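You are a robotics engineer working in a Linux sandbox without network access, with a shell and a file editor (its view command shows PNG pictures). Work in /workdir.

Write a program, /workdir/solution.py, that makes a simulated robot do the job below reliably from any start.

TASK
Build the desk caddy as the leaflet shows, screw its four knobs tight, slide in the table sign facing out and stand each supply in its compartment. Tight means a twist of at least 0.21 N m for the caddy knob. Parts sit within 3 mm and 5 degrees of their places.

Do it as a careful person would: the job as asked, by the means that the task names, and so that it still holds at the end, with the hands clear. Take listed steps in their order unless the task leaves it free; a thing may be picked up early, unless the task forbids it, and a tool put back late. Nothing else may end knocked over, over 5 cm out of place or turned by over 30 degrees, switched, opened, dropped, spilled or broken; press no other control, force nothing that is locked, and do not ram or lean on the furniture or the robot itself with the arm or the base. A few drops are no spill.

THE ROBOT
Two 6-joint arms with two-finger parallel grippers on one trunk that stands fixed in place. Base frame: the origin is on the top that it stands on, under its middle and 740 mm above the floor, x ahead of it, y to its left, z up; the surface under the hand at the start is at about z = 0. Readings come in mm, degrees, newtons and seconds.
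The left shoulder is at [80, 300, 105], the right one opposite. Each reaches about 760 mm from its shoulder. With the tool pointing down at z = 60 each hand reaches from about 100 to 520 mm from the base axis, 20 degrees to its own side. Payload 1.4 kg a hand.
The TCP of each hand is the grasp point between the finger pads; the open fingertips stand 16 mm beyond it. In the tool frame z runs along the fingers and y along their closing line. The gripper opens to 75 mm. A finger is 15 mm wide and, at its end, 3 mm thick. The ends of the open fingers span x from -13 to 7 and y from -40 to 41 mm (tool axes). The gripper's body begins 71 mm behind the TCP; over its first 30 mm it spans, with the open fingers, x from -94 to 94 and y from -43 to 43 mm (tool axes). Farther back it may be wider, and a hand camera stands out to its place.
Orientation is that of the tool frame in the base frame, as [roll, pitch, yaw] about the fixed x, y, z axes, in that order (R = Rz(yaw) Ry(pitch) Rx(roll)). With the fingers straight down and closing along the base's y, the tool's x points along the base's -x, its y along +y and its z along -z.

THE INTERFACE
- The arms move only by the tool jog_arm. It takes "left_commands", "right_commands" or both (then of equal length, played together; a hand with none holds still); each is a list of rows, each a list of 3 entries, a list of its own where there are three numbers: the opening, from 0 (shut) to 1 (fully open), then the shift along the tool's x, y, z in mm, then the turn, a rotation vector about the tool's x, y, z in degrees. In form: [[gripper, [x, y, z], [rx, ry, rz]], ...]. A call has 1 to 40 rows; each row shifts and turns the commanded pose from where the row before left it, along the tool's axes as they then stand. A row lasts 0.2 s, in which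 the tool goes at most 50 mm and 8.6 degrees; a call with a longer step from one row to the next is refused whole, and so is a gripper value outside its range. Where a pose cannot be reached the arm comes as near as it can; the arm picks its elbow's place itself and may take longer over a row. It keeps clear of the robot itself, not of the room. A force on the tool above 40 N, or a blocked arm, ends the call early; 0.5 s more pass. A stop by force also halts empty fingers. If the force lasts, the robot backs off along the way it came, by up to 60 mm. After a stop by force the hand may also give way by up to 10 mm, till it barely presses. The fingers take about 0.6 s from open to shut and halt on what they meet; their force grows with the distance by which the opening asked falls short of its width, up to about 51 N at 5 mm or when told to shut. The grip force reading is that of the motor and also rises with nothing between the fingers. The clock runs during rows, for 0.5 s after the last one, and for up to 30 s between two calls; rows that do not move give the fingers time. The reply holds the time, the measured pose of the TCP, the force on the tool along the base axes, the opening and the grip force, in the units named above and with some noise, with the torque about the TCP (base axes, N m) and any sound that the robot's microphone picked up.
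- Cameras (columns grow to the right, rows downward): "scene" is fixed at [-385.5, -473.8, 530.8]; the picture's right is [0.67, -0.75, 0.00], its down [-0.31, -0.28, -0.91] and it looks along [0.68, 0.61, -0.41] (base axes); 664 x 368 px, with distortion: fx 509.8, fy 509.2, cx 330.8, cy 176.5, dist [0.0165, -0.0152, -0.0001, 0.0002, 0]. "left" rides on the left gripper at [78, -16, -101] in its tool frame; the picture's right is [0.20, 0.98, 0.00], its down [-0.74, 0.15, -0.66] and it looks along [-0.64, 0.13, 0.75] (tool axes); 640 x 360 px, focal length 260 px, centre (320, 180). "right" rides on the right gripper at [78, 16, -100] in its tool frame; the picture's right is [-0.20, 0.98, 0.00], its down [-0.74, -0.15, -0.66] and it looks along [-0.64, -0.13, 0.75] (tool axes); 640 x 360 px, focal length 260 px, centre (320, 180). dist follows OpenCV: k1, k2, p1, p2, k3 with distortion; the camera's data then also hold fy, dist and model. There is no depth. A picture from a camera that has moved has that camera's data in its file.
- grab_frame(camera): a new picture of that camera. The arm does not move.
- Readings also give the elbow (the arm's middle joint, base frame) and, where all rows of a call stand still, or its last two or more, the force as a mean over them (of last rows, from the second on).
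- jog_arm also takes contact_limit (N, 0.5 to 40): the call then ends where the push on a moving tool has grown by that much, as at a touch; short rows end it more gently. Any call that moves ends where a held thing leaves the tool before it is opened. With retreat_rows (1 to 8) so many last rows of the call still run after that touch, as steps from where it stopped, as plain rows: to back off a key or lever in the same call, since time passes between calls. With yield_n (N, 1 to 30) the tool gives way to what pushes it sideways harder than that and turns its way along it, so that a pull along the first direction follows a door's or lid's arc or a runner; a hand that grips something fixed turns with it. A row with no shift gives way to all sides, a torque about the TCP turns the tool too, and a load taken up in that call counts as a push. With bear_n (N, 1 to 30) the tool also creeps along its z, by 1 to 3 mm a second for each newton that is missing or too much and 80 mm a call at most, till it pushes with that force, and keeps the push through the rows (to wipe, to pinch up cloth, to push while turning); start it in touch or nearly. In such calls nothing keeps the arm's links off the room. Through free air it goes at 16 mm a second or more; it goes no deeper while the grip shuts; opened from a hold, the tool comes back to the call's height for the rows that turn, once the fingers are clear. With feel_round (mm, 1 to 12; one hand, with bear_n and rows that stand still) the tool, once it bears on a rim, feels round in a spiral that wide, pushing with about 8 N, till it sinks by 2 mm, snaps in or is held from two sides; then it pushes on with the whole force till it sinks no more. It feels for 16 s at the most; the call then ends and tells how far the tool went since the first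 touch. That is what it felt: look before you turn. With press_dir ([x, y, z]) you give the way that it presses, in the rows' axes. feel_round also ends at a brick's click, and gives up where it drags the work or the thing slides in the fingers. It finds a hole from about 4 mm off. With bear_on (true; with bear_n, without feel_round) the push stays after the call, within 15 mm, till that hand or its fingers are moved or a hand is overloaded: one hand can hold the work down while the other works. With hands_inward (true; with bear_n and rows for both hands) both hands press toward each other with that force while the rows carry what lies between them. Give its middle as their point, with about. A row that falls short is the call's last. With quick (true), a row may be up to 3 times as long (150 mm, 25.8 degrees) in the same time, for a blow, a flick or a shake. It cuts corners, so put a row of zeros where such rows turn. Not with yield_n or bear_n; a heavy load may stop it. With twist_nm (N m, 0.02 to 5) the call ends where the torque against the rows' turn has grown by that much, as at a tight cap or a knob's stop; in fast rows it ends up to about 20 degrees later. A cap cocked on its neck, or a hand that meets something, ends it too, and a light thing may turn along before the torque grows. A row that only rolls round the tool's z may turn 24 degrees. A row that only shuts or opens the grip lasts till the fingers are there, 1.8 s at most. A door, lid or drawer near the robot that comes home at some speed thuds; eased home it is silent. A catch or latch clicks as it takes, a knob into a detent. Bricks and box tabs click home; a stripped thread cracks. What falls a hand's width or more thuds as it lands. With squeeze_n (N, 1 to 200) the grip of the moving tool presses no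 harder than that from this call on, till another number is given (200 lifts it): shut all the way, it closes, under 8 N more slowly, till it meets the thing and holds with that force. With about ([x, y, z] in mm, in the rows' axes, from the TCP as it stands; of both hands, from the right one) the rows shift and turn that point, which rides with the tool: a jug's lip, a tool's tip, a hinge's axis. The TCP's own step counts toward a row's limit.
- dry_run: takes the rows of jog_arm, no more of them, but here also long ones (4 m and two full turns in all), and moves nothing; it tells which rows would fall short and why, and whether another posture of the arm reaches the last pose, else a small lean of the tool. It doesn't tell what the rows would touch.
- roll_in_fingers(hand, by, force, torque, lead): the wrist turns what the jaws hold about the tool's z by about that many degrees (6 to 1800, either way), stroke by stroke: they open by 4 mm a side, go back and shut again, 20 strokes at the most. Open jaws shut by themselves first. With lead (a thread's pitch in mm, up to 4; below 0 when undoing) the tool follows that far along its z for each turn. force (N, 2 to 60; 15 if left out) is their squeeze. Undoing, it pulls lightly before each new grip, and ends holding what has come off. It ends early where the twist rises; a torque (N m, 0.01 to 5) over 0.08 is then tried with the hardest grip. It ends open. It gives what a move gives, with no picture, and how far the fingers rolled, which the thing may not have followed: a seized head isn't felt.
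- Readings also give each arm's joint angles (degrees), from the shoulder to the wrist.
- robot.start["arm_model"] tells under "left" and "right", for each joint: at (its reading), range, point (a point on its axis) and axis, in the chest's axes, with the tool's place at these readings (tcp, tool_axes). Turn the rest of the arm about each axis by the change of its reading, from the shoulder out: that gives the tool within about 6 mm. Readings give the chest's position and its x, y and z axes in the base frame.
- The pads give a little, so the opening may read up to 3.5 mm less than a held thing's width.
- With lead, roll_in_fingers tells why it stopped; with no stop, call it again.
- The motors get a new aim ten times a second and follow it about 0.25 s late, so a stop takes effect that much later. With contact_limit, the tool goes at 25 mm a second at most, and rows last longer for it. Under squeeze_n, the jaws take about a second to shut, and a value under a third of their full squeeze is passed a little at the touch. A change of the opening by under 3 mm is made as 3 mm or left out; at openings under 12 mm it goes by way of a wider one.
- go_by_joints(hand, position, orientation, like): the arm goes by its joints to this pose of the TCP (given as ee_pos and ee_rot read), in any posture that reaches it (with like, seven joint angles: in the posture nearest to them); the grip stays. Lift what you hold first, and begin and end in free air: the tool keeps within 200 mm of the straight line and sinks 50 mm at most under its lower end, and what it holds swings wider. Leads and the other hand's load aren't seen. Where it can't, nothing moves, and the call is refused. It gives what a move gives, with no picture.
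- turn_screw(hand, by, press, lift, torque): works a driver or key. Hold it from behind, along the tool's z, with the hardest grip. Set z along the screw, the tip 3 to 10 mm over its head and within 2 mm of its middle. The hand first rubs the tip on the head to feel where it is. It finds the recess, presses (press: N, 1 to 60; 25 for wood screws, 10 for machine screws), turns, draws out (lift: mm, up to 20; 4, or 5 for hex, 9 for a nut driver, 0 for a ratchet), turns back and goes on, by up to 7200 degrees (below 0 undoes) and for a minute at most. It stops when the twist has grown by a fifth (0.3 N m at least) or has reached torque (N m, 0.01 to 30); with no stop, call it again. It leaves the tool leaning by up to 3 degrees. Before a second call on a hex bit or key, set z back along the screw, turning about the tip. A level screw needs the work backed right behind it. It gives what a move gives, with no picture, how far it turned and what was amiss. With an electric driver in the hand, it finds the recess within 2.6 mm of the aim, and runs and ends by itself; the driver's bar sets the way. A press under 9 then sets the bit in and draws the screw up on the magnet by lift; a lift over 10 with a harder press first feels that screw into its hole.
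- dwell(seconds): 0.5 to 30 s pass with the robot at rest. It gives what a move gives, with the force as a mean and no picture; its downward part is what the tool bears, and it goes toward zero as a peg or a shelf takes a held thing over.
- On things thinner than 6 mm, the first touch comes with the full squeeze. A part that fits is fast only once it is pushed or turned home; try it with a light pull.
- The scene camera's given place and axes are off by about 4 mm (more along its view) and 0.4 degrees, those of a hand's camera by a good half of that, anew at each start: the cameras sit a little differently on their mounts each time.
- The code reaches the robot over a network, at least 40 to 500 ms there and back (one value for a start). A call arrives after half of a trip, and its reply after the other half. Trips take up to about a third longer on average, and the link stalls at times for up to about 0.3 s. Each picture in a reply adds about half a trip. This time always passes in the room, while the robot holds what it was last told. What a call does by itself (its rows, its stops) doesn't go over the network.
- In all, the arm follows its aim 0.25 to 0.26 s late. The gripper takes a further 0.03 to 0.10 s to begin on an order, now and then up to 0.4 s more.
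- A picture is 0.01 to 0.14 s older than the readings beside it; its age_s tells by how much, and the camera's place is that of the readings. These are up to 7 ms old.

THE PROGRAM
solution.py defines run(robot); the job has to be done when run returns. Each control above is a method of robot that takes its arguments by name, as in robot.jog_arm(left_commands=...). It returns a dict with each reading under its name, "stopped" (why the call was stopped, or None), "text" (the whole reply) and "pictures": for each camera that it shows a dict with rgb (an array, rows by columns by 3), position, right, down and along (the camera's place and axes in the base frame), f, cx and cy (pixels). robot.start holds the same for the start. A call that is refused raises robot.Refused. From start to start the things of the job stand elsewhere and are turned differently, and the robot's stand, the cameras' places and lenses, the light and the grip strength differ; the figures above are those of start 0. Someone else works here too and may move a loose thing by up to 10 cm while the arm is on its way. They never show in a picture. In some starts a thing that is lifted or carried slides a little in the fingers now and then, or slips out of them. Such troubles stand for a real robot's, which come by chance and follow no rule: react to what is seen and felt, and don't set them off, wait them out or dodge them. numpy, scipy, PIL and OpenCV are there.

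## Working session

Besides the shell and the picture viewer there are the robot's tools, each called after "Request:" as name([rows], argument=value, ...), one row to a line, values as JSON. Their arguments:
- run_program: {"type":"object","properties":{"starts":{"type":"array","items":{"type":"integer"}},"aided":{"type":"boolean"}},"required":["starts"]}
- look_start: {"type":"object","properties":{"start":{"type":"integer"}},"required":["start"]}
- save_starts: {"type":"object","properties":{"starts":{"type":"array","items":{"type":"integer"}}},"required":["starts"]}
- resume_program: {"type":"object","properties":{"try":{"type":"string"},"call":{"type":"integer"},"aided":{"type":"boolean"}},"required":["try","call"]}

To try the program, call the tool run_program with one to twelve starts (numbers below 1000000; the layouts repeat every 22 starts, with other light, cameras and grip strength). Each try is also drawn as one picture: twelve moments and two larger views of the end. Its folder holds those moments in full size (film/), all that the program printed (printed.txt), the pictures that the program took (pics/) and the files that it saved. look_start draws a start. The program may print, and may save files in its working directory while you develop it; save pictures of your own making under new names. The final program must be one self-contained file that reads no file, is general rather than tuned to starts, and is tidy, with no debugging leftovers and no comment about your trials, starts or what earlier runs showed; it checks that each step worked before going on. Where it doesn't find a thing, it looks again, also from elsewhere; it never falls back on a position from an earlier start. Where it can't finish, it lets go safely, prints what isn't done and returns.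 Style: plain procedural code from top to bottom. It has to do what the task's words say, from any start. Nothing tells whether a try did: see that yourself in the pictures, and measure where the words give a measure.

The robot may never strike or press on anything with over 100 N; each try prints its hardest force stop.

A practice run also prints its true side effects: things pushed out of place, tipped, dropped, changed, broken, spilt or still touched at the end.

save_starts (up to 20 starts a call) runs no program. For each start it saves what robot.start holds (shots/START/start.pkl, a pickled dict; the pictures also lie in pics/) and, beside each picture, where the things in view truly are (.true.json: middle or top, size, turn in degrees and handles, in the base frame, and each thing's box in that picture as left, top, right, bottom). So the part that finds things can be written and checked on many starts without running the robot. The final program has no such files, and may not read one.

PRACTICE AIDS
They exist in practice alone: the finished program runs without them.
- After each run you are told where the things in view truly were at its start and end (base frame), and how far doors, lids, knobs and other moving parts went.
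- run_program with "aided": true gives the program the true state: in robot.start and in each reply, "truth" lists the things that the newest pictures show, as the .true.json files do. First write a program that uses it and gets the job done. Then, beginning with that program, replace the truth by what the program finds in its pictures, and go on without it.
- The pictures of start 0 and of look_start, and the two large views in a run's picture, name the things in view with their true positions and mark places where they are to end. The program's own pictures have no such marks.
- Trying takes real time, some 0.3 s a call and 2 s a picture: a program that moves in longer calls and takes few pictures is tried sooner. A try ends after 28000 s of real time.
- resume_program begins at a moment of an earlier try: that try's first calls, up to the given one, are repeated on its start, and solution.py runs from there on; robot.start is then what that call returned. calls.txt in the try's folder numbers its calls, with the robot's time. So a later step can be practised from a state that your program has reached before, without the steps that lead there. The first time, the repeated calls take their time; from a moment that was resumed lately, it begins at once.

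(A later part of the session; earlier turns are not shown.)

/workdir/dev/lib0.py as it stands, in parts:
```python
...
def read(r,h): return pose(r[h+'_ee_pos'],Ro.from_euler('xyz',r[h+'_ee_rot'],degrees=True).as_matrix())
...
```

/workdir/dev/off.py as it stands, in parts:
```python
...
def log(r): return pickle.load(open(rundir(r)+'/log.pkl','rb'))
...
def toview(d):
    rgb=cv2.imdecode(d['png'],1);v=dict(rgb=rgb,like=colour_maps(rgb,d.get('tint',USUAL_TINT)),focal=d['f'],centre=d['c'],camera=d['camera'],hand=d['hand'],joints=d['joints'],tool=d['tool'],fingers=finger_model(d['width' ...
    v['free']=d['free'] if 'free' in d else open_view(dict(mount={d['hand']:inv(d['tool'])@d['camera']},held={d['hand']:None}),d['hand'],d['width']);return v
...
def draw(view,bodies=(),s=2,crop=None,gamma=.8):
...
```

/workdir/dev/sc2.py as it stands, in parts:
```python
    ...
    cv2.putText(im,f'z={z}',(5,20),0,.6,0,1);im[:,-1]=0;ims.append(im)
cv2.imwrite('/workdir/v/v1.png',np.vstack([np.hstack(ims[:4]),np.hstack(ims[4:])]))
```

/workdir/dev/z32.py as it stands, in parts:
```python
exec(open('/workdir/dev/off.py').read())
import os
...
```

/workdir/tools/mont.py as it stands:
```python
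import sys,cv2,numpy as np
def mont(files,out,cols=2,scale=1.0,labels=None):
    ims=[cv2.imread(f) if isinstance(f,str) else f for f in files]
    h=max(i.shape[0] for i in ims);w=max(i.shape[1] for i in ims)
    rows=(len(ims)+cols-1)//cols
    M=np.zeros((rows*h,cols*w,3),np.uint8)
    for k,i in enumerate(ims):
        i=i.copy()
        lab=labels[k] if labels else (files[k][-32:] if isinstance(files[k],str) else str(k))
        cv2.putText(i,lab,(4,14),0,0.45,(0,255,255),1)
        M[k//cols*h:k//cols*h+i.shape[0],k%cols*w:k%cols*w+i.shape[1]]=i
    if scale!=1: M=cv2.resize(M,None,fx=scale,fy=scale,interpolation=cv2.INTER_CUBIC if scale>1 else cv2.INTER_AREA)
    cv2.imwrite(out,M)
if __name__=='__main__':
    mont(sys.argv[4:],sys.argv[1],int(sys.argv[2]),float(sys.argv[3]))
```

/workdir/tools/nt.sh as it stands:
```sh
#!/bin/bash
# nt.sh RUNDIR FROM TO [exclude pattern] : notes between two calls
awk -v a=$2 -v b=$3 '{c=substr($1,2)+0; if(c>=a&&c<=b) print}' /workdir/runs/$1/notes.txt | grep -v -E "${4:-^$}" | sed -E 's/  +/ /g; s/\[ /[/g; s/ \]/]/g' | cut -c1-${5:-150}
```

```bash
cd /workdir; cat src/i_skills.py | sed -n 1,260p
```

```text
# ---------------------------------------------------------------- taking and letting go

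AT_GRASP = [2.2, 2.2, 2.2, 2, 2, 2.5]


def shows(job, view, thing, span):
    """Fits a standing thing to this view, looking wider if need be; tells whether it is there."""
    return locate(job, view, thing, span, 6) or locate(job, view, thing, 48, 3)


def see(job, view, thing, span=6):
    if not shows(job, view, thing, span):
        thing["state"] = "lost"
        raise RuntimeError(f"the {thing['name']} is not where it was")


def see_held(job, view):
    thing = job["held"][view["hand"]]
    if not locate_in_hand(job, view, thing):
        raise RuntimeError(f"the {thing['name']} does not sit in the fingers as it should")


def reach_round(job, hand, thing, grasp, part):
    """Brings the open fingers to this grasp, guided by the camera; gives up if the thing stands otherwise than planned."""
    planned, lags = thing["pose"], []
    before = backed_off(job, hand, planned @ grasp, part["standoff"])
    short = inv(planned) @ backed_off(job, hand, planned @ grasp, SHORT)
    if job["opening"][hand] > part["opening"] + 10:
        set_opening(job, hand, part["opening"], rest=3)
    job["opening"][hand] = part["opening"]
    travel(job, hand, joints_to_reach(job, hand, before))
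    for attempt in range(8):
        view = look(job, hand)
        see(job, view, thing, 6 if attempt else 28)
        at = thing["pose"] @ grasp
        if not is_near(planned, thing["pose"], 10):
            move_straight(job, hand, before)
            return False
        way = joints_to_reach(job, hand, np.array([thing["pose"] @ short, at, drawn_up(job, hand, at, thing)]))
        if not attempt and not would_follow(job, hand, way):
            job["failed at"][hand].append(way[1])
            return False
        miss = offset(thing["pose"] @ short, view["tool"])
        note("reach miss", miss)
        if (np.abs(miss) < np.array([1.8, 1.5, 4, 1.3, 1.3, 1.3]) * (1 + attempt / 8)).all():
            move_straight(job, hand, at @ inv(view["tool"]) @ true_pose(job, hand, job["aim"][hand]), 8, 3)
            if settle(job, hand, at, AT_GRASP):
                return True
            break
        approach(job, hand, thing["pose"] @ short, lags, -8 * at[:3, Z])
    raise RuntimeError(f"the hand does not settle over the {thing['name']}")


def shut_on(job, hand, thickness, squeeze=200):
    """Shuts the fingers; tells whether they hold something of this thickness."""
    set_opening(job, hand, 0, rest=6, squeeze_n=squeeze)
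    width = job["reading"][hand + "_gripper_width"]
    note("width", width, thickness)
    return max(1.2, thickness - 4) < width < thickness + 2.5


def take(job, hand, thing, grasp):
    """Picks up a standing thing, unless the hand has it already; tells whether it stood and is held as planned."""
    if job["held"][hand]:
        return True
    if not reach_round(job, hand, thing, grasp, thing):
        return False
    view, planned = look(job, hand), thing["pose"]
    locate(job, view, thing, 6, 6)
    note("at grasp", offset(thing["pose"] @ grasp, view["tool"]))
    if not is_near(planned, thing["pose"], 12):
        raise RuntimeError(f"the {thing['name']} stands otherwise than it seemed")
    gently = askew(thing, grasp) > 3 and not thing["rack"]
    if not shut_on(job, hand, thing["thickness"] + askew(thing, grasp) / 6, 10 if gently else thing["squeeze"]):
        raise RuntimeError(f"the fingers missed the {thing['name']}")
    grip = flat_grip(flattened(thing, grasp), inv(thing["pose"]) @ view["tool"])
    thing.update({"state": "held", "grip": grip, "flat grip": grip, "fits": [], "taken at": thing["pose"], "tries": 0})
    job["held"][hand] = thing
    start = true_pose(job, hand, job["aim"][hand])
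    move_straight(job, hand, eased(job, hand, raised(start, LIFT), start[Z, 3], -1), 8)
    move_straight(job, hand, drawn_up(job, hand, start, thing), 8, squeeze_n=thing["squeeze"])
    see_held(job, look(job, hand))
    if is_near(grip, thing["grip"], 4):
        thing["taken at"] = view["tool"] @ thing["grip"]
    return is_near(grip, thing["grip"], 8)


def note_sag(job, hand):
    """Notes how far the free hand hangs under its aim."""
    job["sag"] = -held_up(job, hand)


def open_up(job, hand, thickness):
    """Takes the push off and opens the fingers a little."""
    carry_on(job, hand, [0, 0, held_up(job, hand) + job["sag"]])
    set_opening(job, hand, thickness + WAY_OUT, rest=3)


def let_go(job, hand):
    thing = job["held"][hand]
    open_up(job, hand, thing["thickness"])
    job["held"][hand], thing["state"] = None, "lost"
    carry_on(job, hand, [0, 0, 45], mm=12)


def touch_down(job, hand, height):
    """Lowers the held thing by this height and on till the table bears it."""
    for step in (height + 5, 3, 3, 3):
        carry_on(job, hand, [0, 0, -step], mm=4)
        if held_up(job, hand) + job["sag"] > 2.5:
            return


def set_down(job, hand, spot):
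    """Puts the held thing on the table, or back in its rack."""
    thing, lags = job["held"][hand], []
    travel(job, hand, joints_to_reach(job, hand, raised(spot, 40) @ inv(thing["grip"])))
    for _ in range(3):
        see_held(job, look(job, hand))
        approach(job, hand, raised(spot, 12 + 6 * thing["rack"]) @ inv(thing["grip"]), lags, [0, 0, 10])
    note_sag(job, hand)
    if not thing["rack"]:
        touch_down(job, hand, (true_pose(job, hand) @ thing["grip"] - spot)[Z, 3])
    elif not slide_down(job, hand, inv(job["caddy"]["pose"]) @ spot, 18, 0, 5):
        thing["taken at"] = thing["taken at"] @ upright(*job["random"].normal(0, [2.5, 1.5]))
        raise RuntimeError(f"the {thing['name']} does not go back into its rack")
    let_go(job, hand)
    thing.update(state="loose", pose=spot, rest=thing["rests"][int(spot[Z, Z] < 0.5)])
    see(job, look(job, hand), thing, 12)


def relay(job, hand, thing, grasp, spot):
    if take(job, hand, thing, grasp):
        set_down(job, hand, spot)


def slide_caddy(job, hand, part, grasp, goal):
    """Slides and turns the caddy on the table by one of its parts."""
    caddy = job["caddy"]
    if not reach_round(job, hand, caddy, grasp, part):
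        return
    note_sag(job, hand)
    shut_on(job, hand, part["thickness"])
    path, aim = slide_path(caddy["pose"], goal), true_pose(job, hand, job["aim"][hand])
    drive(job, hand, joints_to_reach(job, hand, path @ inv(caddy["pose"]) @ aim))
    caddy["pose"] = levelled(true_pose(job, hand) @ inv(grasp), np.eye(4))
    open_up(job, hand, part["thickness"])
    carry_on(job, hand, [0, 0, 50], mm=12)
    see(job, look(job, hand), caddy, 16)


# ---------------------------------------------------------------- putting things into the caddy

SEARCH = [(0, 0), (0, 0), (0, 0.8), (0, -0.8), (0.8, 0), (-0.8, 0), (0.8, 1.4), (-0.8, -1.4)]


def from_seat(job, hand, seat, q=None):
    """How far the held thing is from its seat in the caddy, along and about the seat's axes."""
    return offset(job["caddy"]["pose"] @ seat, true_pose(job, hand, q) @ job["held"][hand]["grip"])


def line_up(job, hand, place, lags):
    """Brings the held thing to this place over the caddy, guided by the camera."""
    thing, caddy = job["held"][hand], job["caddy"]
    for attempt in range(10):
        approach(job, hand, caddy["pose"] @ place @ inv(thing["grip"]), lags, [0, 0, 10])
        view = look(job, hand)
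        see(job, view, caddy)
        see_held(job, view)
        miss = from_seat(job, hand, place)
        note("line up miss", miss)
        if (np.abs(miss) < np.array([0.9, 0.8, 2.5, 0.9, 0.9, 0.7 if has_heading(thing) else 9]) * (1 + attempt / 6)).all():
            return note_sag(job, hand)
    raise RuntimeError(f"the {thing['name']} does not settle over its seat")


def lower_to(job, hand, seat, height):
    """Leads the held thing toward this height over its seat; tells how high it has come to rest."""
    carry_on(job, hand, [0, 0, height - from_seat(job, hand, seat, job["aim"][hand])[Z] + job["sag"]], mm=4)
    note("lower", height, from_seat(job, hand, seat), job["reading"][hand + "_wrist_force"])
    return from_seat(job, hand, seat)[Z]


def jiggle(job, hand, seat, size):
    """Shifts and turns the held thing a little each way, to free it from an edge."""
    frame, start = job["caddy"]["pose"] @ seat, true_pose(job, hand, job["aim"][hand])
    steps = size * np.array([(1, 0, 0), (0, 1, 0.4), (-1, 0, 0), (0, -1, -0.4),
                             (0.7, 0.7, -0.4), (-0.7, -0.7, 0.4), (0.3, 0.3, 0), (0, 0, 0)])
    drive(job, hand, joints_to_reach(job, hand, np.array([frame @ upright(x, y, 0, yaw) @ inv(frame) @ start for x, y, yaw in steps])))
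    note("jiggle", from_seat(job, hand, seat))
    return from_seat(job, hand, seat)[Z]


def slide_down(job, hand, seat, start, end, slack):
    """Leads the held thing down between two heights, freeing it where it catches; tells whether it got there."""
    for height in np.linspace(start, end, int((start - end) / 9) + 2)[1:]:
        reached = lower_to(job, hand, seat, height - 3 * (height == end))
        allowed = height + (slack if height == end else max(slack, 3.5))
        for size in (1.3, 2.5, 4):
            if reached > allowed:
                reached = jiggle(job, hand, seat, size)
        if reached > allowed:
            return False
    return True


def enter_level(job, hand, seat, lags, _):
    entry = job["held"][hand]["entry"]
    line_up(job, hand, raised(seat, entry + 3), lags)
    return lower_to(job, hand, seat, entry - 7) < entry - 3.5


def enter_by_corner(job, hand, seat, lags, end):
    """Dips one corner of a plate into its groove, pushes it home there and brings the other corner down."""
    plate = job["held"][hand]
    half, mouth = plate["model"]["bounds"][1][X], raised(seat, plate["entry"])

    def place(x, y, z, slant, yaw):
        tilt = end * slant * np.degrees(np.arcsin(4 / half))
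        return mouth @ pose([end * (half + x), y, z], spin(Z, yaw) @ spin(Y, tilt)) @ pose([-end * half, 0, 0])

    def postures(keys):
        return joints_to_reach(job, hand, job["caddy"]["pose"] @ np.array([place(*key) for key in keys]) @ inv(plate["grip"]))

    def lead(*keys):
        """Leads the plate through these places; tells the heights of its two corners over the mouth."""
        steps = [k for a, b in zip(keys, keys[1:]) for k in np.linspace(a, b, int(np.abs(np.subtract(a, b)).max() / 1.5) + 3)[1:]]
        drive(job, hand, postures(steps) + usual_lag(lags))
        corners = apply(inv(job["caddy"]["pose"] @ mouth) @ true_pose(job, hand) @ plate["grip"], np.outer([end, -end], [half, 0, 0]))
        note("corners", corners[0, X] * end - half, corners[:, Y], corners[:, Z], job["reading"][hand + "_wrist_force"])
        return corners[:, Z]

    room, other_room = (joint_room(postures([(0, 0, z, slant, 0) for z in (-6, 13)])).min() for slant in (1, -1))
    if room < min(other_room, 3):
        end = -end
    over, dipped, level = (-1.8, 0, 3, 1, 0), (-1.8, 0, -5.5, 1, 0), (2.5, 0, -6, 0, 0)
    line_up(job, hand, place(*over), lags)
    if lead(over, dipped)[0] > -3 and lead(dipped, (-1.8, 3, -5.5, 1, 0), (-1.8, -3, -5.5, 1, 0), dipped)[0] > -3:
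        return False
    if lead(dipped, (3, 0, -6, 1, 0), level).max() > -3:
        lead(level, (2.5, 0, -6, 0, 2.2), (2.5, 0, -6, 0, -2.2), level)
    return lead(level, (0, 0, -9, 0, 0)).max() < -3.5


def insert(job, hand, seat):
    """Feels for the mouth of the seat and slides the held thing in."""
    thing, lags = job["held"][hand], []
    for attempt, (x, y) in enumerate(SEARCH):
        enter = enter_by_corner if thing["rack"] else enter_level
        if (enter(job, hand, seat @ upright(x, y), lags, (-1) ** attempt)
                and slide_down(job, hand, seat, thing["entry"] - 9, thing["release"], thing["slack"] * (1 + attempt / 4.5))):
            return
        lower_to(job, hand, seat, thing["entry"] + 12)
    raise RuntimeError(f"the {thing['name']} does not go in")


def is_seated(job, view, thing, place):
    """Tells whether the view shows the thing at this place in the caddy."""
    expected = job["caddy"]["pose"] @ place
    bodies = [dict(thing, pose=expected)] + scene(job, view, dict(thing, pose=expected))[1:]
```

```bash
cd /workdir && grep -E "CHECKPOINT|Trouble|found|signs" runs/064_start1023/notes.txt | sed -E 's/  +/ /g' | cut -c1-130 | awk '{c=substr($1,2)+0; if(c<520) print}' | grep -v -E "^\[1[0-3][0-9] .*signs" | head -120
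```

```text
[144 218s] found glue bottle 0.82 [119.98 12.39 0. ] 0.0 [0.]
[144 218s] found crayon tube 0.86 [ 135.4 -159.94 0. ] 0.01 [0.]
[144 218s] found glue stick 0.81 [313.75 -76.1 0. ] -0.0 [0.]
[144 218s] found pencil tube 0.86 [119.01 -54.81 0. ] 0.0 [0.]
[144 218s] signs [-1.44 0. ] [0. 0.]
[144 218s] signs [ 0. -1.39] [ 0. -1.44]
[144 218s] signs [ 0. -1.2] [ 0. -2.84]
[144 218s] signs [ 0. -0.33] [ 0. -4.04]
[144 218s] signs [ 0. -0.32] [ 0. -4.37]
[144 218s] signs [ 0. -0.14] [ 0. -4.69]
[144 218s] signs [-0.63 0. ] [0. 0.]
[144 218s] signs [-1.25 0. ] [ 0. -0.63]
[144 218s] signs [ 0. -0.74] [-0.63 -1.25]
[144 218s] signs [ 0. -0.38] [-0.63 -1.98]
[144 218s] signs [ 0. -0.28] [-0.63 -2.37]
[144 218s] signs [ 0. -0.39] [-0.63 -2.65]
[144 218s] signs [ 0. -1.36] [0. 0.]
[144 218s] signs [-1.09 0. ] [0. 0.]
[144 218s] signs [ 0. -1.2] [ 0. -1.09]
[144 218s] signs [ 0. -0.33] [ 0. -2.29]
[144 218s] signs [ 0. -0.32] [ 0. -2.62]
[144 218s] signs [ 0. -0.13] [ 0. -2.94]
[144 218s] signs [-0.29 0. ] [0. 0.]
[144 218s] signs [ 0. -0.05] [0. 0.]
[144 218s] signs [ 0. -0.29] [0. 0.]
[144 218s] signs [-0.33 0. ] [0. 0.]
[144 218s] signs [ 0. -0.22] [0. 0.]
[144 218s] signs [ 0. -0.05] [0. 0.]
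[144 218s] found red wall 0.82 [206.47 408.67 5. ] -90.29 [ 0. -3.07]
[144 218s] signs [ 0. -0.83] [0. 0.]
[144 218s] signs [ 0. -0.81] [ 0. -0.83]
[144 218s] signs [ 0. -0.64] [ 0. -1.63]
[144 218s] signs [ 0. -0.47] [ 0. -2.27]
[144 218s] signs [ 0. -0.68] [ 0. -2.74]
[144 218s] signs [ 0. -0.36] [ 0. -3.42]
[144 218s] signs [ 0. -0.52] [0. 0.]
[144 218s] signs [-0.41 0. ] [ 0. -0.52]
[144 218s] signs [-0.62 0. ] [-0.41 -0.52]
[144 218s] signs [ 0. -0.68] [-0.52 -1.03]
[144 218s] signs [ 0. -0.38] [-0.52 -1.71]
[144 218s] signs [ 0. -0.36] [-0.52 -2.09]
[144 218s] signs [-0.92 0. ] [0. 0.]
[144 218s] signs [-0.52 0. ] [0. 0.]
[144 218s] signs [ 0. -1.17] [0. 0.]
[144 218s] signs [-0.33 0. ] [ 0. -1.17]
[144 218s] signs [-0.45 0. ] [ 0. -1.17]
[144 218s] signs [ 0. -0.18] [ 0. -1.17]
[144 218s] signs [ 0. -0.01] [0. 0.]
[144 218s] signs [ 0. -0.26] [0. 0.]
[144 218s] signs [ 0. -0.32] [0. 0.]
[144 218s] signs [ 0. -0.05] [0. 0.]
[144 218s] signs [-0.07 0. ] [ 0. -0.05]
[144 218s] signs [-0.02 0. ] [ 0. -0.05]
[144 218s] found yellow wall 0.9 [294.85 407.18 5. ] -90.37 [ 0. -3.78]
[144 218s] signs [-0.96 0. ] [0. 0.]
[144 218s] signs [ 0. -0.4] [ 0. -0.96]
[144 218s] signs [ 0. -0.49] [ 0. -1.36]
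[144 218s] signs [ 0. -0.67] [ 0. -1.85]
[144 218s] signs [ 0. -0.36] [ 0. -2.51]
[144 218s] signs [ 0. -0.06] [ 0. -2.87]
[144 218s] signs [-0.66 0. ] [0. 0.]
[144 218s] signs [-0.44 0. ] [ 0. -0.66]
[144 218s] signs [-0.49 0. ] [-0.44 -0.66]
[144 218s] signs [ 0. -0.67] [-0.66 -0.93]
[144 218s] signs [ 0. -0.36] [-0.66 -1.6 ]
[144 218s] signs [ 0. -0.06] [-0.66 -1.96]
[144 218s] signs [-0.42 0. ] [0. 0.]
[144 218s] signs [-0.75 0. ] [ 0. -0.42]
[144 218s] signs [ 0. -0.67] [-0.42 -0.75]
[144 218s] signs [ 0. -0.27] [-0.42 -1.41]
[144 218s] signs [ 0. -0.36] [-0.42 -1.69]
[144 218s] signs [ 0. -0.05] [-0.42 -2.04]
[144 218s] found green wall 0.85 [339.17 407.54 5. ] -90.2 [ 0. -2.93]
[144 218s] signs [ 0. -0.9] [0. 0.]
[144 218s] signs [ 0. -1.27] [ 0. -0.9]
[144 218s] signs [ 0. -1.42] [ 0. -2.17]
[144 218s] signs [ 0. -0.65] [ 0. -3.59]
[144 218s] signs [ 0. -1.25] [ 0. -4.24]
[144 218s] signs [ 0. -0.25] [ 0. -5.48]
[144 218s] signs [ 0. -0.03] [0. 0.]
[144 218s] signs [ 0. -0.04] [0. 0.]
[144 218s] signs [ 0. -0.04] [0. 0.]
[144 218s] signs [ 0. -0.01] [0. 0.]
[144 218s] signs [-0. 0.] [0. 0.]
[144 218s] signs [-0.01 0. ] [0. 0.]
[144 218s] signs [ 0. -0.15] [0. 0.]
[144 218s] signs [-0.06 0. ] [0. 0.]
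[144 218s] signs [-1.47 0. ] [ 0. -0.06]
[144 218s] signs [ 0. -0.27] [-0.06 -1.47]
[144 218s] signs [ 0. -0.42] [-0.06 -1.47]
[144 218s] signs [ 0. -0.01] [-0.06 -1.88]
[144 218s] signs [ 0. -1.25] [0. 0.]
[144 218s] signs [-0.58 0. ] [ 0. -1.25]
[144 218s] signs [ 0. -1.42] [-0.58 -1.25]
[144 218s] signs [-0.13 0. ] [ 0. -1.42]
[144 218s] signs [ 0. -0.24] [ 0. -1.42]
[144 218s] signs [-0.15 0. ] [ 0. -1.67]
[144 218s] found blue wall 0.67 [250.16 407.83 5. ] -90.12 [ 0. -5.74]
[144 218s] found upper divider 0.88 [294.95 45.43 5. ] -90.42 [0.]
[144 218s] found lower divider 0.86 [254.91 47.7 5. ] 89.7 [0.]
[144 218s] signs [ 0. -0.47] [0. 0.]
[144 218s] signs [ 0. -0.7] [0. 0.]
[144 218s] signs [-0.18 0. ] [0. 0.]
[144 218s] signs [-0.21 0. ] [ 0. -0.18]
[144 218s] signs [-0.18 0. ] [ 0. -0.18]
[144 218s] signs [-0.34 0. ] [0. 0.]
[144 218s] signs [ 0. -0.82] [ 0. -0.34]
[144 218s] signs [ 0. -0.71] [ 0. -1.17]
[144 218s] signs [ 0. -0.68] [ 0. -1.88]
[144 218s] signs [ 0. -0.67] [ 0. -2.56]
[144 218s] signs [ 0. -0.68] [ 0. -3.23]
[144 218s] signs [-1.13 0. ] [0. 0.]
[144 218s] signs [ 0. -1.08] [0. 0.]
[144 218s] signs [ 0. -0.56] [0. 0.]
[144 218s] signs [-0.42 0. ] [0. 0.]
[144 218s] signs [-0.23 0. ] [ 0. -0.42]
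[144 218s] signs [-0.04 0. ] [ 0. -0.42]
[144 218s] signs [ 0. -1.14] [0. 0.]
[144 218s] signs [ 0. -1.27] [0. 0.]
[144 218s] signs [ 0. -1.24] [0. 0.]
```

```bash
cd /workdir && sed -n 260,411p src/i_skills.py
```

```text
    bodies = [dict(thing, pose=expected)] + scene(job, view, dict(thing, pose=expected))[1:]
    share = fit(view, bodies, [1, 1, 4, 1, 1, 1 if has_heading(thing) else 1e-3], stages=ROUGH_TO_FINE[1:])
    miss = offset(expected, bodies[0]["pose"])
    note("seated", thing["name"], share, colour_share(view, bodies), miss)
    return share > 0.3 and colour_match(view, bodies, share) > 0.3 and np.abs(miss).max() < 4.5


def check_seated(job, hand, thing, place):
    """Looks whether the thing that was let go sits at this place in the caddy, also from other sides."""
    view = look(job, hand)
    for _ in range(3):
        if shows(job, view, job["caddy"], 12) and is_seated(job, view, thing, place):
            return
        view, = look_over(job, hand, apply(job["caddy"]["pose"], CADDY_OUTLINE), 1, [view]) or [view]
    raise RuntimeError(f"the {thing['name']} does not sit in its seat")


def build_in(job, thing, seat, state):
    thing.update(state=state, seat=seat)
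    job["caddy"]["model"] = joined([(BASE, np.eye(4))] + [(t["model"], t["seat"]) for t in job["things"] if is_in(t)])


def build(job, hand, thing, grasp, seat):
    """Takes a thing, puts it into its seat and checks that it is there."""
    caddy, threaded = job["caddy"], bool(thing["swing"])
    if not take(job, hand, thing, grasp):
        return
    planned, grip = caddy["pose"], thing["grip"]
    travel(job, hand, joints_to_reach(job, hand, waiting_poses(job, hand, thing, planned @ seat @ inv(grip))[0]))
    view = look(job, hand)
    see(job, view, caddy, 16)
    see_held(job, view)
    if not (is_near(planned, caddy["pose"], 15) and is_near(grip, thing["grip"], 8)):
        return
    checkpoint(job, "over the seat " + thing["name"])
    thing["tries"] += 1
    move_straight(job, hand, waiting_poses(job, hand, thing, caddy["pose"] @ seat @ inv(thing["grip"]))[1], 15)
    (start_thread if threaded else insert)(job, hand, seat)
    let_go(job, hand)
    check_seated(job, hand, thing, raised(seat, THREAD * threaded))
    build_in(job, thing, seat, "started" if threaded else "built")


# ---------------------------------------------------------------- screwing the knobs

THREAD, PULL, FREE_TURNS, MOST_TURNS = 6.0, 11, 5.6, 9
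IDLE_TWIST, SNUG, TIGHT, JAMMED = 0.08, 0.12, 0.29, 0.7
AT_KNOB = [2.2, 2.2, 1.5, 2, 2, 4]


def twist_on(job, hand):
    return job["reading"][hand + "_moment"][Z]


def turn_round(job, hand, start, angles, force=0, middle=np.zeros(3), **options):
    """Turns the aim from start through these clockwise angles round a point of the tool; tells whether a twist ended that."""
    axis = pose(apply(start, middle))
    path = pressing(job, hand, axis @ pose(R=spin(Z, -angles)) @ inv(axis) @ start, force)
    allowed = np.minimum.accumulate(may_take(hand, path, job["reading"][hand + "_gripper_width"], 2, 4))
    if allowed.mean() < 0.5:
        raise RuntimeError("the hand has no room to turn the knob")
    return drive(job, hand, path[allowed], **options)


def angles_up_to(degrees, step):
    return np.linspace(0, degrees, int(degrees / step + 1.99))


def comes_along(job, hand, seat):
    """Pulls lightly at the held knob; tells whether the caddy rises with it, or at least is not seen to stay."""
    caddy, knob = job["caddy"], job["held"][hand]
    for pull in (PULL, 2 * PULL):
        lower_to(job, hand, seat, THREAD + pull)
        view, fits = look(job, hand), []
        for rise in (0, pull / 2):
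            seen = dict(caddy, pose=raised(caddy["pose"], rise))
            share = fit(view, [seen] + scene(job, view, caddy)[1:], [4, 4, 8, 3, 3, 3])
            fits.append((share, offset(seen["pose"] @ seat, knob["pose"])[Z]))
        note("pull", np.array(fits).ravel())
        if max(fits)[0] < 0.45 or max(fits)[1] < THREAD + pull / 2:
            return True
    return False


def start_thread(job, hand, seat):
    """Sets the knob on its stud, gives it a first turn and tries whether the thread has caught."""
    knob = job["held"][hand]
    line_up(job, hand, raised(seat, knob["entry"] + 4), [])
    lower_to(job, hand, seat, THREAD - 4)
    jiggle(job, hand, seat, 1.8)
    knob.update(state="threaded", seat=seat, turned=-knob["swing"][-1], idle=[IDLE_TWIST], twists=[0], pulls=0)
    turn_round(job, hand, true_pose(job, hand, job["aim"][hand]), angles_up_to(knob["turned"], STROKE_STEP)[1:], middle=knob["grip"][:3, 3])
    if not comes_along(job, hand, seat):
        knob["state"] = "held"
        raise RuntimeError("the knob's thread has not caught")
    lower_to(job, hand, seat, THREAD - 1)


def is_tight(knob):
    """Whether the knob has borne enough twist; a little less will do once it has been pulled at several times."""
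    twists = sorted(knob["twists"])
    return max(np.mean(twists[-3:]), twists[-1] - 0.06) > TIGHT - 0.02 * np.clip(knob["pulls"] - 2, 0, 2)


def pull_tight(job, hand, knob, start):
    """Turns a snug knob on in small steps and notes the twist beyond that of idle turning; tells whether it is snug indeed."""
    idle = max(IDLE_TWIST, np.median(knob["idle"]))
    for step in range(10):
        turn_round(job, hand, start, 3.5 * (step + np.array([0, 0.5, 1])), min(15 + knob["pulls"], PRESS))
        knob["twists"].append(twist_on(job, hand) - idle)
        if is_tight(knob):
            break
    note("PULLED", np.array(knob["twists"][-step - 1:]), idle)
    snug = max(knob["twists"][-step - 1:]) > SNUG
    knob["pulls"] += snug
    return snug


def tighten(job, hand, knob, grasps):
    """Turns a knob through these grasps, stroke by stroke, till it is snug, and then pulls it tight."""
    caddy, stroke, snug = job["caddy"], STROKE_STEP * (len(grasps) - 1), knob["pulls"] > 0
    if not reach_round(job, hand, caddy, grasps[0], knob):
        return
    while settle(job, hand, caddy["pose"] @ grasps[0], AT_KNOB):
        if knob["turned"] > MOST_TURNS * 360:
            knob["turned"] -= 720
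            raise RuntimeError("the knob does not come tight")
        if not shut_on(job, hand, knob["thickness"]):
            build_in(job, knob, None, "lost")
            raise RuntimeError("the knob is not on its stud")
        start = true_pose(job, hand, job["aim"][hand])
        if snug:
            snug = pull_tight(job, hand, knob, start)
        elif knob["turned"] + stroke < FREE_TURNS * 360:
            snug = turn_round(job, hand, start, angles_up_to(stroke, 3 * STROKE_STEP), 4, quick=True, twist_nm=JAMMED)
            knob["idle"].append(twist_on(job, hand))
        else:
            turn_round(job, hand, start, np.zeros(1), 11)
            snug = turn_round(job, hand, start, angles_up_to(stroke, STROKE_STEP)[1:], 11, twist_nm=SNUG)
        angle = wrap(yaw_of(start @ inv(true_pose(job, hand))) - 150) + 150
        knob["turned"] += max(30, angle)
        move_straight(job, hand, turned(start, -angle), 12, 8, rest=0)
        job["opening"][hand] = knob["thickness"] + WAY_BACK
        if is_tight(knob):
            knob["state"] = "built"
            drive(job, hand, [], rest=3)
            break
        back = np.r_[[angle] * 3, np.linspace(angle, 0, int(abs(angle) / 22) + 2)]
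        drive(job, hand, joints_to_reach(job, hand, raised(turned(start, -back), 1)), quick=True)
        see(job, look(job, hand), caddy, 12)
    carry_on(job, hand, [0, 0, 45], mm=12)
    see(job, look(job, hand), caddy, 12)
```

```bash
cd /workdir && grep -E "CHECKPOINT|Trouble|found post|seated|signs \[[^]]* [^]]* [^]]* [^]]*[0-9.] *\] " runs/064_start1023/notes.txt | sed -E 's/  +/ /g' | awk '{c=substr($1,2)+0; if((c>144||/found/)&&c<520) print}' | grep -v -E "signs \[ ?[-0-9.]+ [-0-9.]+ ?\]" | cut -c1-120 | head -60; ls runs/064_start1023/pics | sed -n '60,100p' | grep png | tr '\n' ' '
```

```text
[144 218s] found post 0.88 [240.04 497.5 0. ] 157.52 [ 0. -1.94 -4.28 -2.97]
[144 218s] found post 0.88 [ 66.69 498.8 0. ] 49.01 [ 0. -1. -2.1 -1.1]
[144 218s] found post 0.87 [107.54 547.17 0. ] -94.28 [-0.02 -2.61 -4.28 -1.77]
[144 218s] found post 0.82 [313.29 553.02 0. ] -28.86 [-0.02 -1.05 -1.41 -0.39]
[149 257s] signs [ 0. -0.8 -2.65 -2.01] [ 0. -1.94 -4.28 -2.97]
[152 259s] signs [ 0. -0.84 -3. -2.25] [ 0. -2.74 -6.92 -4.98]
[154 261s] signs [ 0. -0.85 -3. -2.15] [ 0. -3.59 -9.92 -7.22]
[161 271s] CHECKPOINT over the seat post
[189 310s] seated post 0.94 0.95 [ 0.98 0.11 2.8 0.42 -1.47 -1.35]
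[189 310s] CHECKPOINT before post
[192 314s] signs [ 0. -2.04 -2.68 -0.69] [-0.02 -2.61 -4.28 -1.77]
[195 317s] signs [ 0. -2.14 -2.98 -0.84] [-0.02 -4.64 -6.96 -2.46]
[197 319s] signs [ 0. -2.07 -2.91 -0.85] [-0.02 -6.78 -9.95 -3.3 ]
[199 321s] signs [ 0. -2.2 -3. -0.88] [ -0.02 -8.85 -12.86 -4.15]
[206 331s] CHECKPOINT over the seat post
[224 356s] seated post 0.8 0.96 [-1.51 0.02 -3.79 1.33 1.16 -0.51]
[224 356s] CHECKPOINT before post
[227 360s] signs [ 0. -0.23 -0.98 -0.75] [-0.02 -1.05 -1.41 -0.39]
[230 363s] signs [ 0. -0.47 -1.17 -0.69] [-0.02 -1.28 -2.39 -1.14]
[232 366s] signs [ 0. -0.71 -1.02 -0.3 ] [-0.02 -1.75 -3.56 -1.83]
[234 368s] signs [ 0. -0.5 -1.17 -0.67] [-0.02 -2.47 -4.58 -2.13]
[236 370s] signs [ 0. -0.22 -0.91 -0.69] [-0.02 -2.96 -5.75 -2.81]
[243 381s] CHECKPOINT over the seat post
[266 415s] seated post 0.96 0.99 [-0.84 -0.31 0.93 -0.53 0.14 0.5 ]
[266 415s] CHECKPOINT before post
[281 444s] CHECKPOINT before post
[294 477s] CHECKPOINT before post
[307 504s] CHECKPOINT before post
[320 530s] CHECKPOINT before post
[323 538s] signs [ 0. -0.76 -1.46 -0.7 ] [ 0. -1. -2.1 -1.1]
[326 541s] signs [ 0. -0.81 -1.73 -0.92] [ 0. -1.76 -3.56 -1.8 ]
[328 543s] signs [ 0. -0.97 -1.89 -0.92] [ 0. -2.57 -5.29 -2.71]
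[330 545s] signs [ 0. -0.86 -1.7 -0.84] [ 0. -3.54 -7.18 -3.64]
[337 558s] CHECKPOINT over the seat post
[355 584s] seated post 0.98 0.96 [ 0.73 -1.91 1.9 -0.01 -0.06 1.5 ]
[355 584s] CHECKPOINT before red wall
[370 607s] CHECKPOINT over the seat blue wall
[386 631s] seated blue wall 0.87 0.71 [0.59 0.3 1.47 0.03 1.03 0.13]
[386 631s] CHECKPOINT before red wall
[401 652s] CHECKPOINT over the seat green wall
[419 680s] seated green wall 0.86 0.91 [-0.12 -0.48 -0.54 -0.16 -0.4 0.33]
[419 680s] CHECKPOINT before red wall
[436 705s] CHECKPOINT over the seat yellow wall
[505 836s] Trouble: the yellow wall does not go in
[506 837s] CHECKPOINT before red wall
[509 839s] CHECKPOINT over the seat yellow wall
1007_left.png 1009_left.png 1016_left.png 1018_left.png 101_left.png 1023_left.png 1025_left.png 1030_left.png 1033_left.png 1035_left.png 1040_left.png 1047_left.png 1050_left.png 1052_left.png 1054_left.png 1059_left.png 105_left.png 1061_left.png 1068_left.png 1070_left.png 1075_left.png 
```

```bash
cd /workdir && bash tools/nt.sh 064_start1023 420 475 "lag|signs" 150 | head -70; cat > dev/z33.py <<'E'
exec(open('/workdir/dev/off.py').read())
# z33.py RUN call,call,... [scale]: views with what is believed
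r=sys.argv[1];calls=[int(c) for c in sys.argv[2].split(',')];L=log(r);allv=[l[1] for l in L if l[0]=='view']
ims=[]
for c in calls:
    c=min(allv,key=lambda a:abs(a-c));v=toview([l[2] for l in L if l[0]=='view' and l[1]==c][0])
    im=draw(v,s=float(sys.argv[3]) if len(sys.argv)>3 else 1,crop=eval(sys.argv[4]) if len(sys.argv)>4 else None);cv2.putText(im,str(c),(5,20),0,.6,(0,0,255),2);ims.append(im)
n=max(1,1400//ims[0].shape[1])
while len(ims)%n: ims.append(0*ims[0])
cv2.imwrite('/workdir/v/v1.png',np.vstack([np.hstack(ims[i:i+n]) for i in range(0,len(ims),n)]))
E
python3 dev/z33.py 064_start1023 419,431,436,439,448,457
```

```text
[422 687s] locate yellow wall 0.94 0.94 [0.28 -1.3 -0.97 -0.24 -0.36 -0.13]
[423 687s] reach miss [2.7 2.47 -34.58 -0.24 0.42 0.11]
[425 690s] locate yellow wall 0.95 0.92 [1.28 0.89 -0.1 0.25 -0.16 -0.19]
[425 690s] reach miss [2.04 0.59 1.4 0.31 0.29 0.23]
[427 693s] locate yellow wall 0.97 0.93 [-0.1 0.13 -0.01 0.08 -0.06 0.]
[427 693s] reach miss [1.76 -0.13 -0.27 -0.01 0.13 -0.14]
[428 695s] settle [-0.26 -0.81 -0.1 0.3 -0.27 -0.13]
[429 695s] locate yellow wall 0.99 0.87 [-0.09 -0.03 0.01 -0.07 -0.16 -0.04]
[429 695s] at grasp [-0.48 -0.84 -0.1 0.23 -0.11 -0.17]
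[430 697s] width 8.0 8.8
[433 700s] in hand yellow wall 0.88 0.88 [-1.1 -0.13 0.69 -0.62 0.37 0.36] [-1.1 -0.13 0.69 -0.62 0.37 0.36]
[436 705s] locate caddy 0.88 0.9 [0.39 1.49 -0.74 0.37 -0.21 -0.27]
[436 705s] in hand yellow wall 0.73 0.73 [0.47 0.1 -0.02 0.09 -0.17 0.07] [-0.64 -0.03 0.66 -0.53 0.21 0.43]
[436 705s] CHECKPOINT over the seat yellow wall
[439 709s] locate caddy 0.86 0.9 [0.37 -1.53 0.4 -0.14 0.09 0.01]
[439 709s] in hand yellow wall 0.78 0.78 [0.59 0.06 -0.68 -0. 0.07 -0.12] [-0.28 -0.02 -0. -0.58 0.36 0.28]
[439 709s] line up miss [1.88 0.95 -2.17 -0.25 -0.35 -0.35]
[441 712s] locate caddy 0.87 0.89 [0.07 -0.07 -0.1 0. 0.02 -0.05]
[441 712s] in hand yellow wall 0.77 0.77 [0.22 0.05 -0.4 0.08 -0.08 0.01] [-0.42 0.02 0.26 -0.49 0.28 0.37]
[441 712s] line up miss [-0.19 0.85 -0.87 0.13 0.31 -0.09]
[442 715s] corners -0.13 [-0.3 -0.62] [-0.64 6.9] [2.8, -1.6, 6.9]
[443 719s] corners 0.45 [1.25 1.1] [-0.73 6.29] [0.0, -2.8, 5.3]
[444 720s] lower 74.6 [-1.2 2.01 75.53 0.11 4.63 0.09] [-1.9, 0.7, -3.3]
[446 723s] locate caddy 0.89 0.89 [0.13 1.54 -0.45 0.19 -0.24 -0.07]
[446 723s] in hand yellow wall 0.68 0.68 [-0.67 0.01 0.15 0.08 0.29 0.28] [-1.2 -0.02 0.62 -0.48 0.61 0.65]
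[446 723s] line up miss [-1.89 0.21 1.29 0.32 0.51 -0.14]
[448 726s] locate caddy 0.9 0.91 [-0.26 0.07 0.04 -0.06 0.02 0.09]
[448 726s] in hand yellow wall 0.71 0.71 [-0.13 0.01 -0.23 0.05 0.02 0.12] [-0.77 -0.01 0.39 -0.48 0.39 0.5]
[448 726s] line up miss [0.93 -1.04 0.1 -0.08 -0.14 0.03]
[450 728s] locate caddy 0.87 0.91 [0.13 0.02 -0.07 0.02 0.05 -0.08]
[450 728s] in hand yellow wall 0.73 0.73 [-0.62 0.03 0.09 -0.01 0.36 0.24] [-1.26 0. 0.48 -0.5 0.72 0.68]
[450 728s] line up miss [-1.08 0.24 0.6 0.19 0.1 0.27]
[451 732s] corners -1.39 [0.02 0.47] [-4.8 3.04] [1.2, -2.4, 1.8]
[452 734s] corners 0.39 [0.37 0.89] [-1.96 -0.39] [-2.9, 1.9, 0.9]
[453 737s] corners 0.3 [0.75 0.45] [-1.82 -0.41] [0.3, -0.1, 2.5]
[454 739s] corners -0.14 [0.54 0.57] [-2.1 -0.7] [-2.2, -0.5, 9.1]
[455 741s] lower 74.6 [-0.49 0.65 74.96 0.13 0.25 -0.06] [-1.8, 2.0, -2.9]
[457 743s] locate caddy 0.86 0.88 [0.23 -1.72 0.49 -0.18 -0.01 0.04]
[457 743s] in hand yellow wall 0.79 0.79 [0.47 0.01 -0.52 -0.1 0.14 -0.16] [-0.3 -0.01 -0.13 -0.6 0.52 0.34]
[457 743s] line up miss [1.49 1.25 0.25 0.08 -0.04 0.07]
[459 746s] locate caddy 0.86 0.91 [-0.15 -0.03 0.05 -0.02 0.02 -0.01]
[459 746s] in hand yellow wall 0.79 0.79 [0.63 0.04 -0.07 0.03 -0.64 -0.07] [-0.14 0.04 0.31 -0.46 -0.12 0.43]
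[459 746s] line up miss [0.08 1.18 0.23 0.29 0.34 -0.01]
[461 749s] locate caddy 0.87 0.9 [-0.47 0.09 -0.02 0.04 0.07 0.16]
[461 749s] in hand yellow wall 0.8 0.8 [-0.15 -0.07 -0.43 -0.17 0.53 -0.08] [-0.92 -0.08 -0.04 -0.66 1.05 0.41]
[461 749s] line up miss [-0.06 0.37 0.35 -0.19 -0.32 -0.25]
[462 752s] corners -0.71 [-0.21 -0.12] [-1.51 5.97] [2.1, -2.1, 8.6]
[463 756s] corners -0.57 [0.76 0.53] [-1.3 5.84] [1.6, -2.4, 4.2]
[464 757s] lower 74.6 [-1.92 2.34 74.63 -0.02 4.6 0.05] [-1.8, 0.9, -3.3]
[466 760s] locate caddy 0.89 0.9 [0.11 1.49 -0.53 0.17 -0.11 -0.01]
[466 760s] in hand yellow wall 0.73 0.73 [-0.14 -0.05 0.18 -0.03 -0. 0.12] [-0.9 -0.05 0.49 -0.53 0.52 0.55]
[466 760s] line up miss [-0.76 -0.48 -0.74 -0.21 0.34 0.03]
[467 763s] corners -0.62 [-0.54 -0.67] [-1.5 7.09] [1.7, -3.1, 6.1]
[468 766s] corners -0.73 [-0.35 -0.31] [-1.58 6.84] [0.7, -1.3, 5.1]
[469 768s] lower 74.6 [0.55 -0.71 73.79 -0.11 -4.49 0.03] [-1.4, 1.0, -2.0]
[471 771s] locate caddy 0.87 0.89 [0.6 -1.31 0.41 -0.11 0.05 -0.2]
[471 771s] in hand yellow wall 0.75 0.75 [0.73 0. -0.38 -0.03 -0.16 -0.14] [-0.18 -0. -0.07 -0.56 0.36 0.29]
[471 771s] line up miss [1.7 0.46 -1.59 0.16 -0.16 0.04]
[473 774s] locate caddy 0.87 0.9 [-0.18 -0.14 0.04 -0.04 0.02 0.04]
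[473 774s] in hand yellow wall 0.77 0.77 [-0.8 -0. 0.23 0.03 0.42 0.14] [-1.1 -0.01 0.2 -0.53 0.94 0.55]
[473 774s] line up miss [-0.65 -0.28 0.8 0.06 -0.29 0.12]
[474 777s] corners -2.31 [0.13 -0.06] [-1.51 6.01] [0.8, -2.3, 7.4]
[475 780s] corners -2.36 [1.15 0.95] [-1.32 6.02] [0.4, -1.5, 4.4]
```

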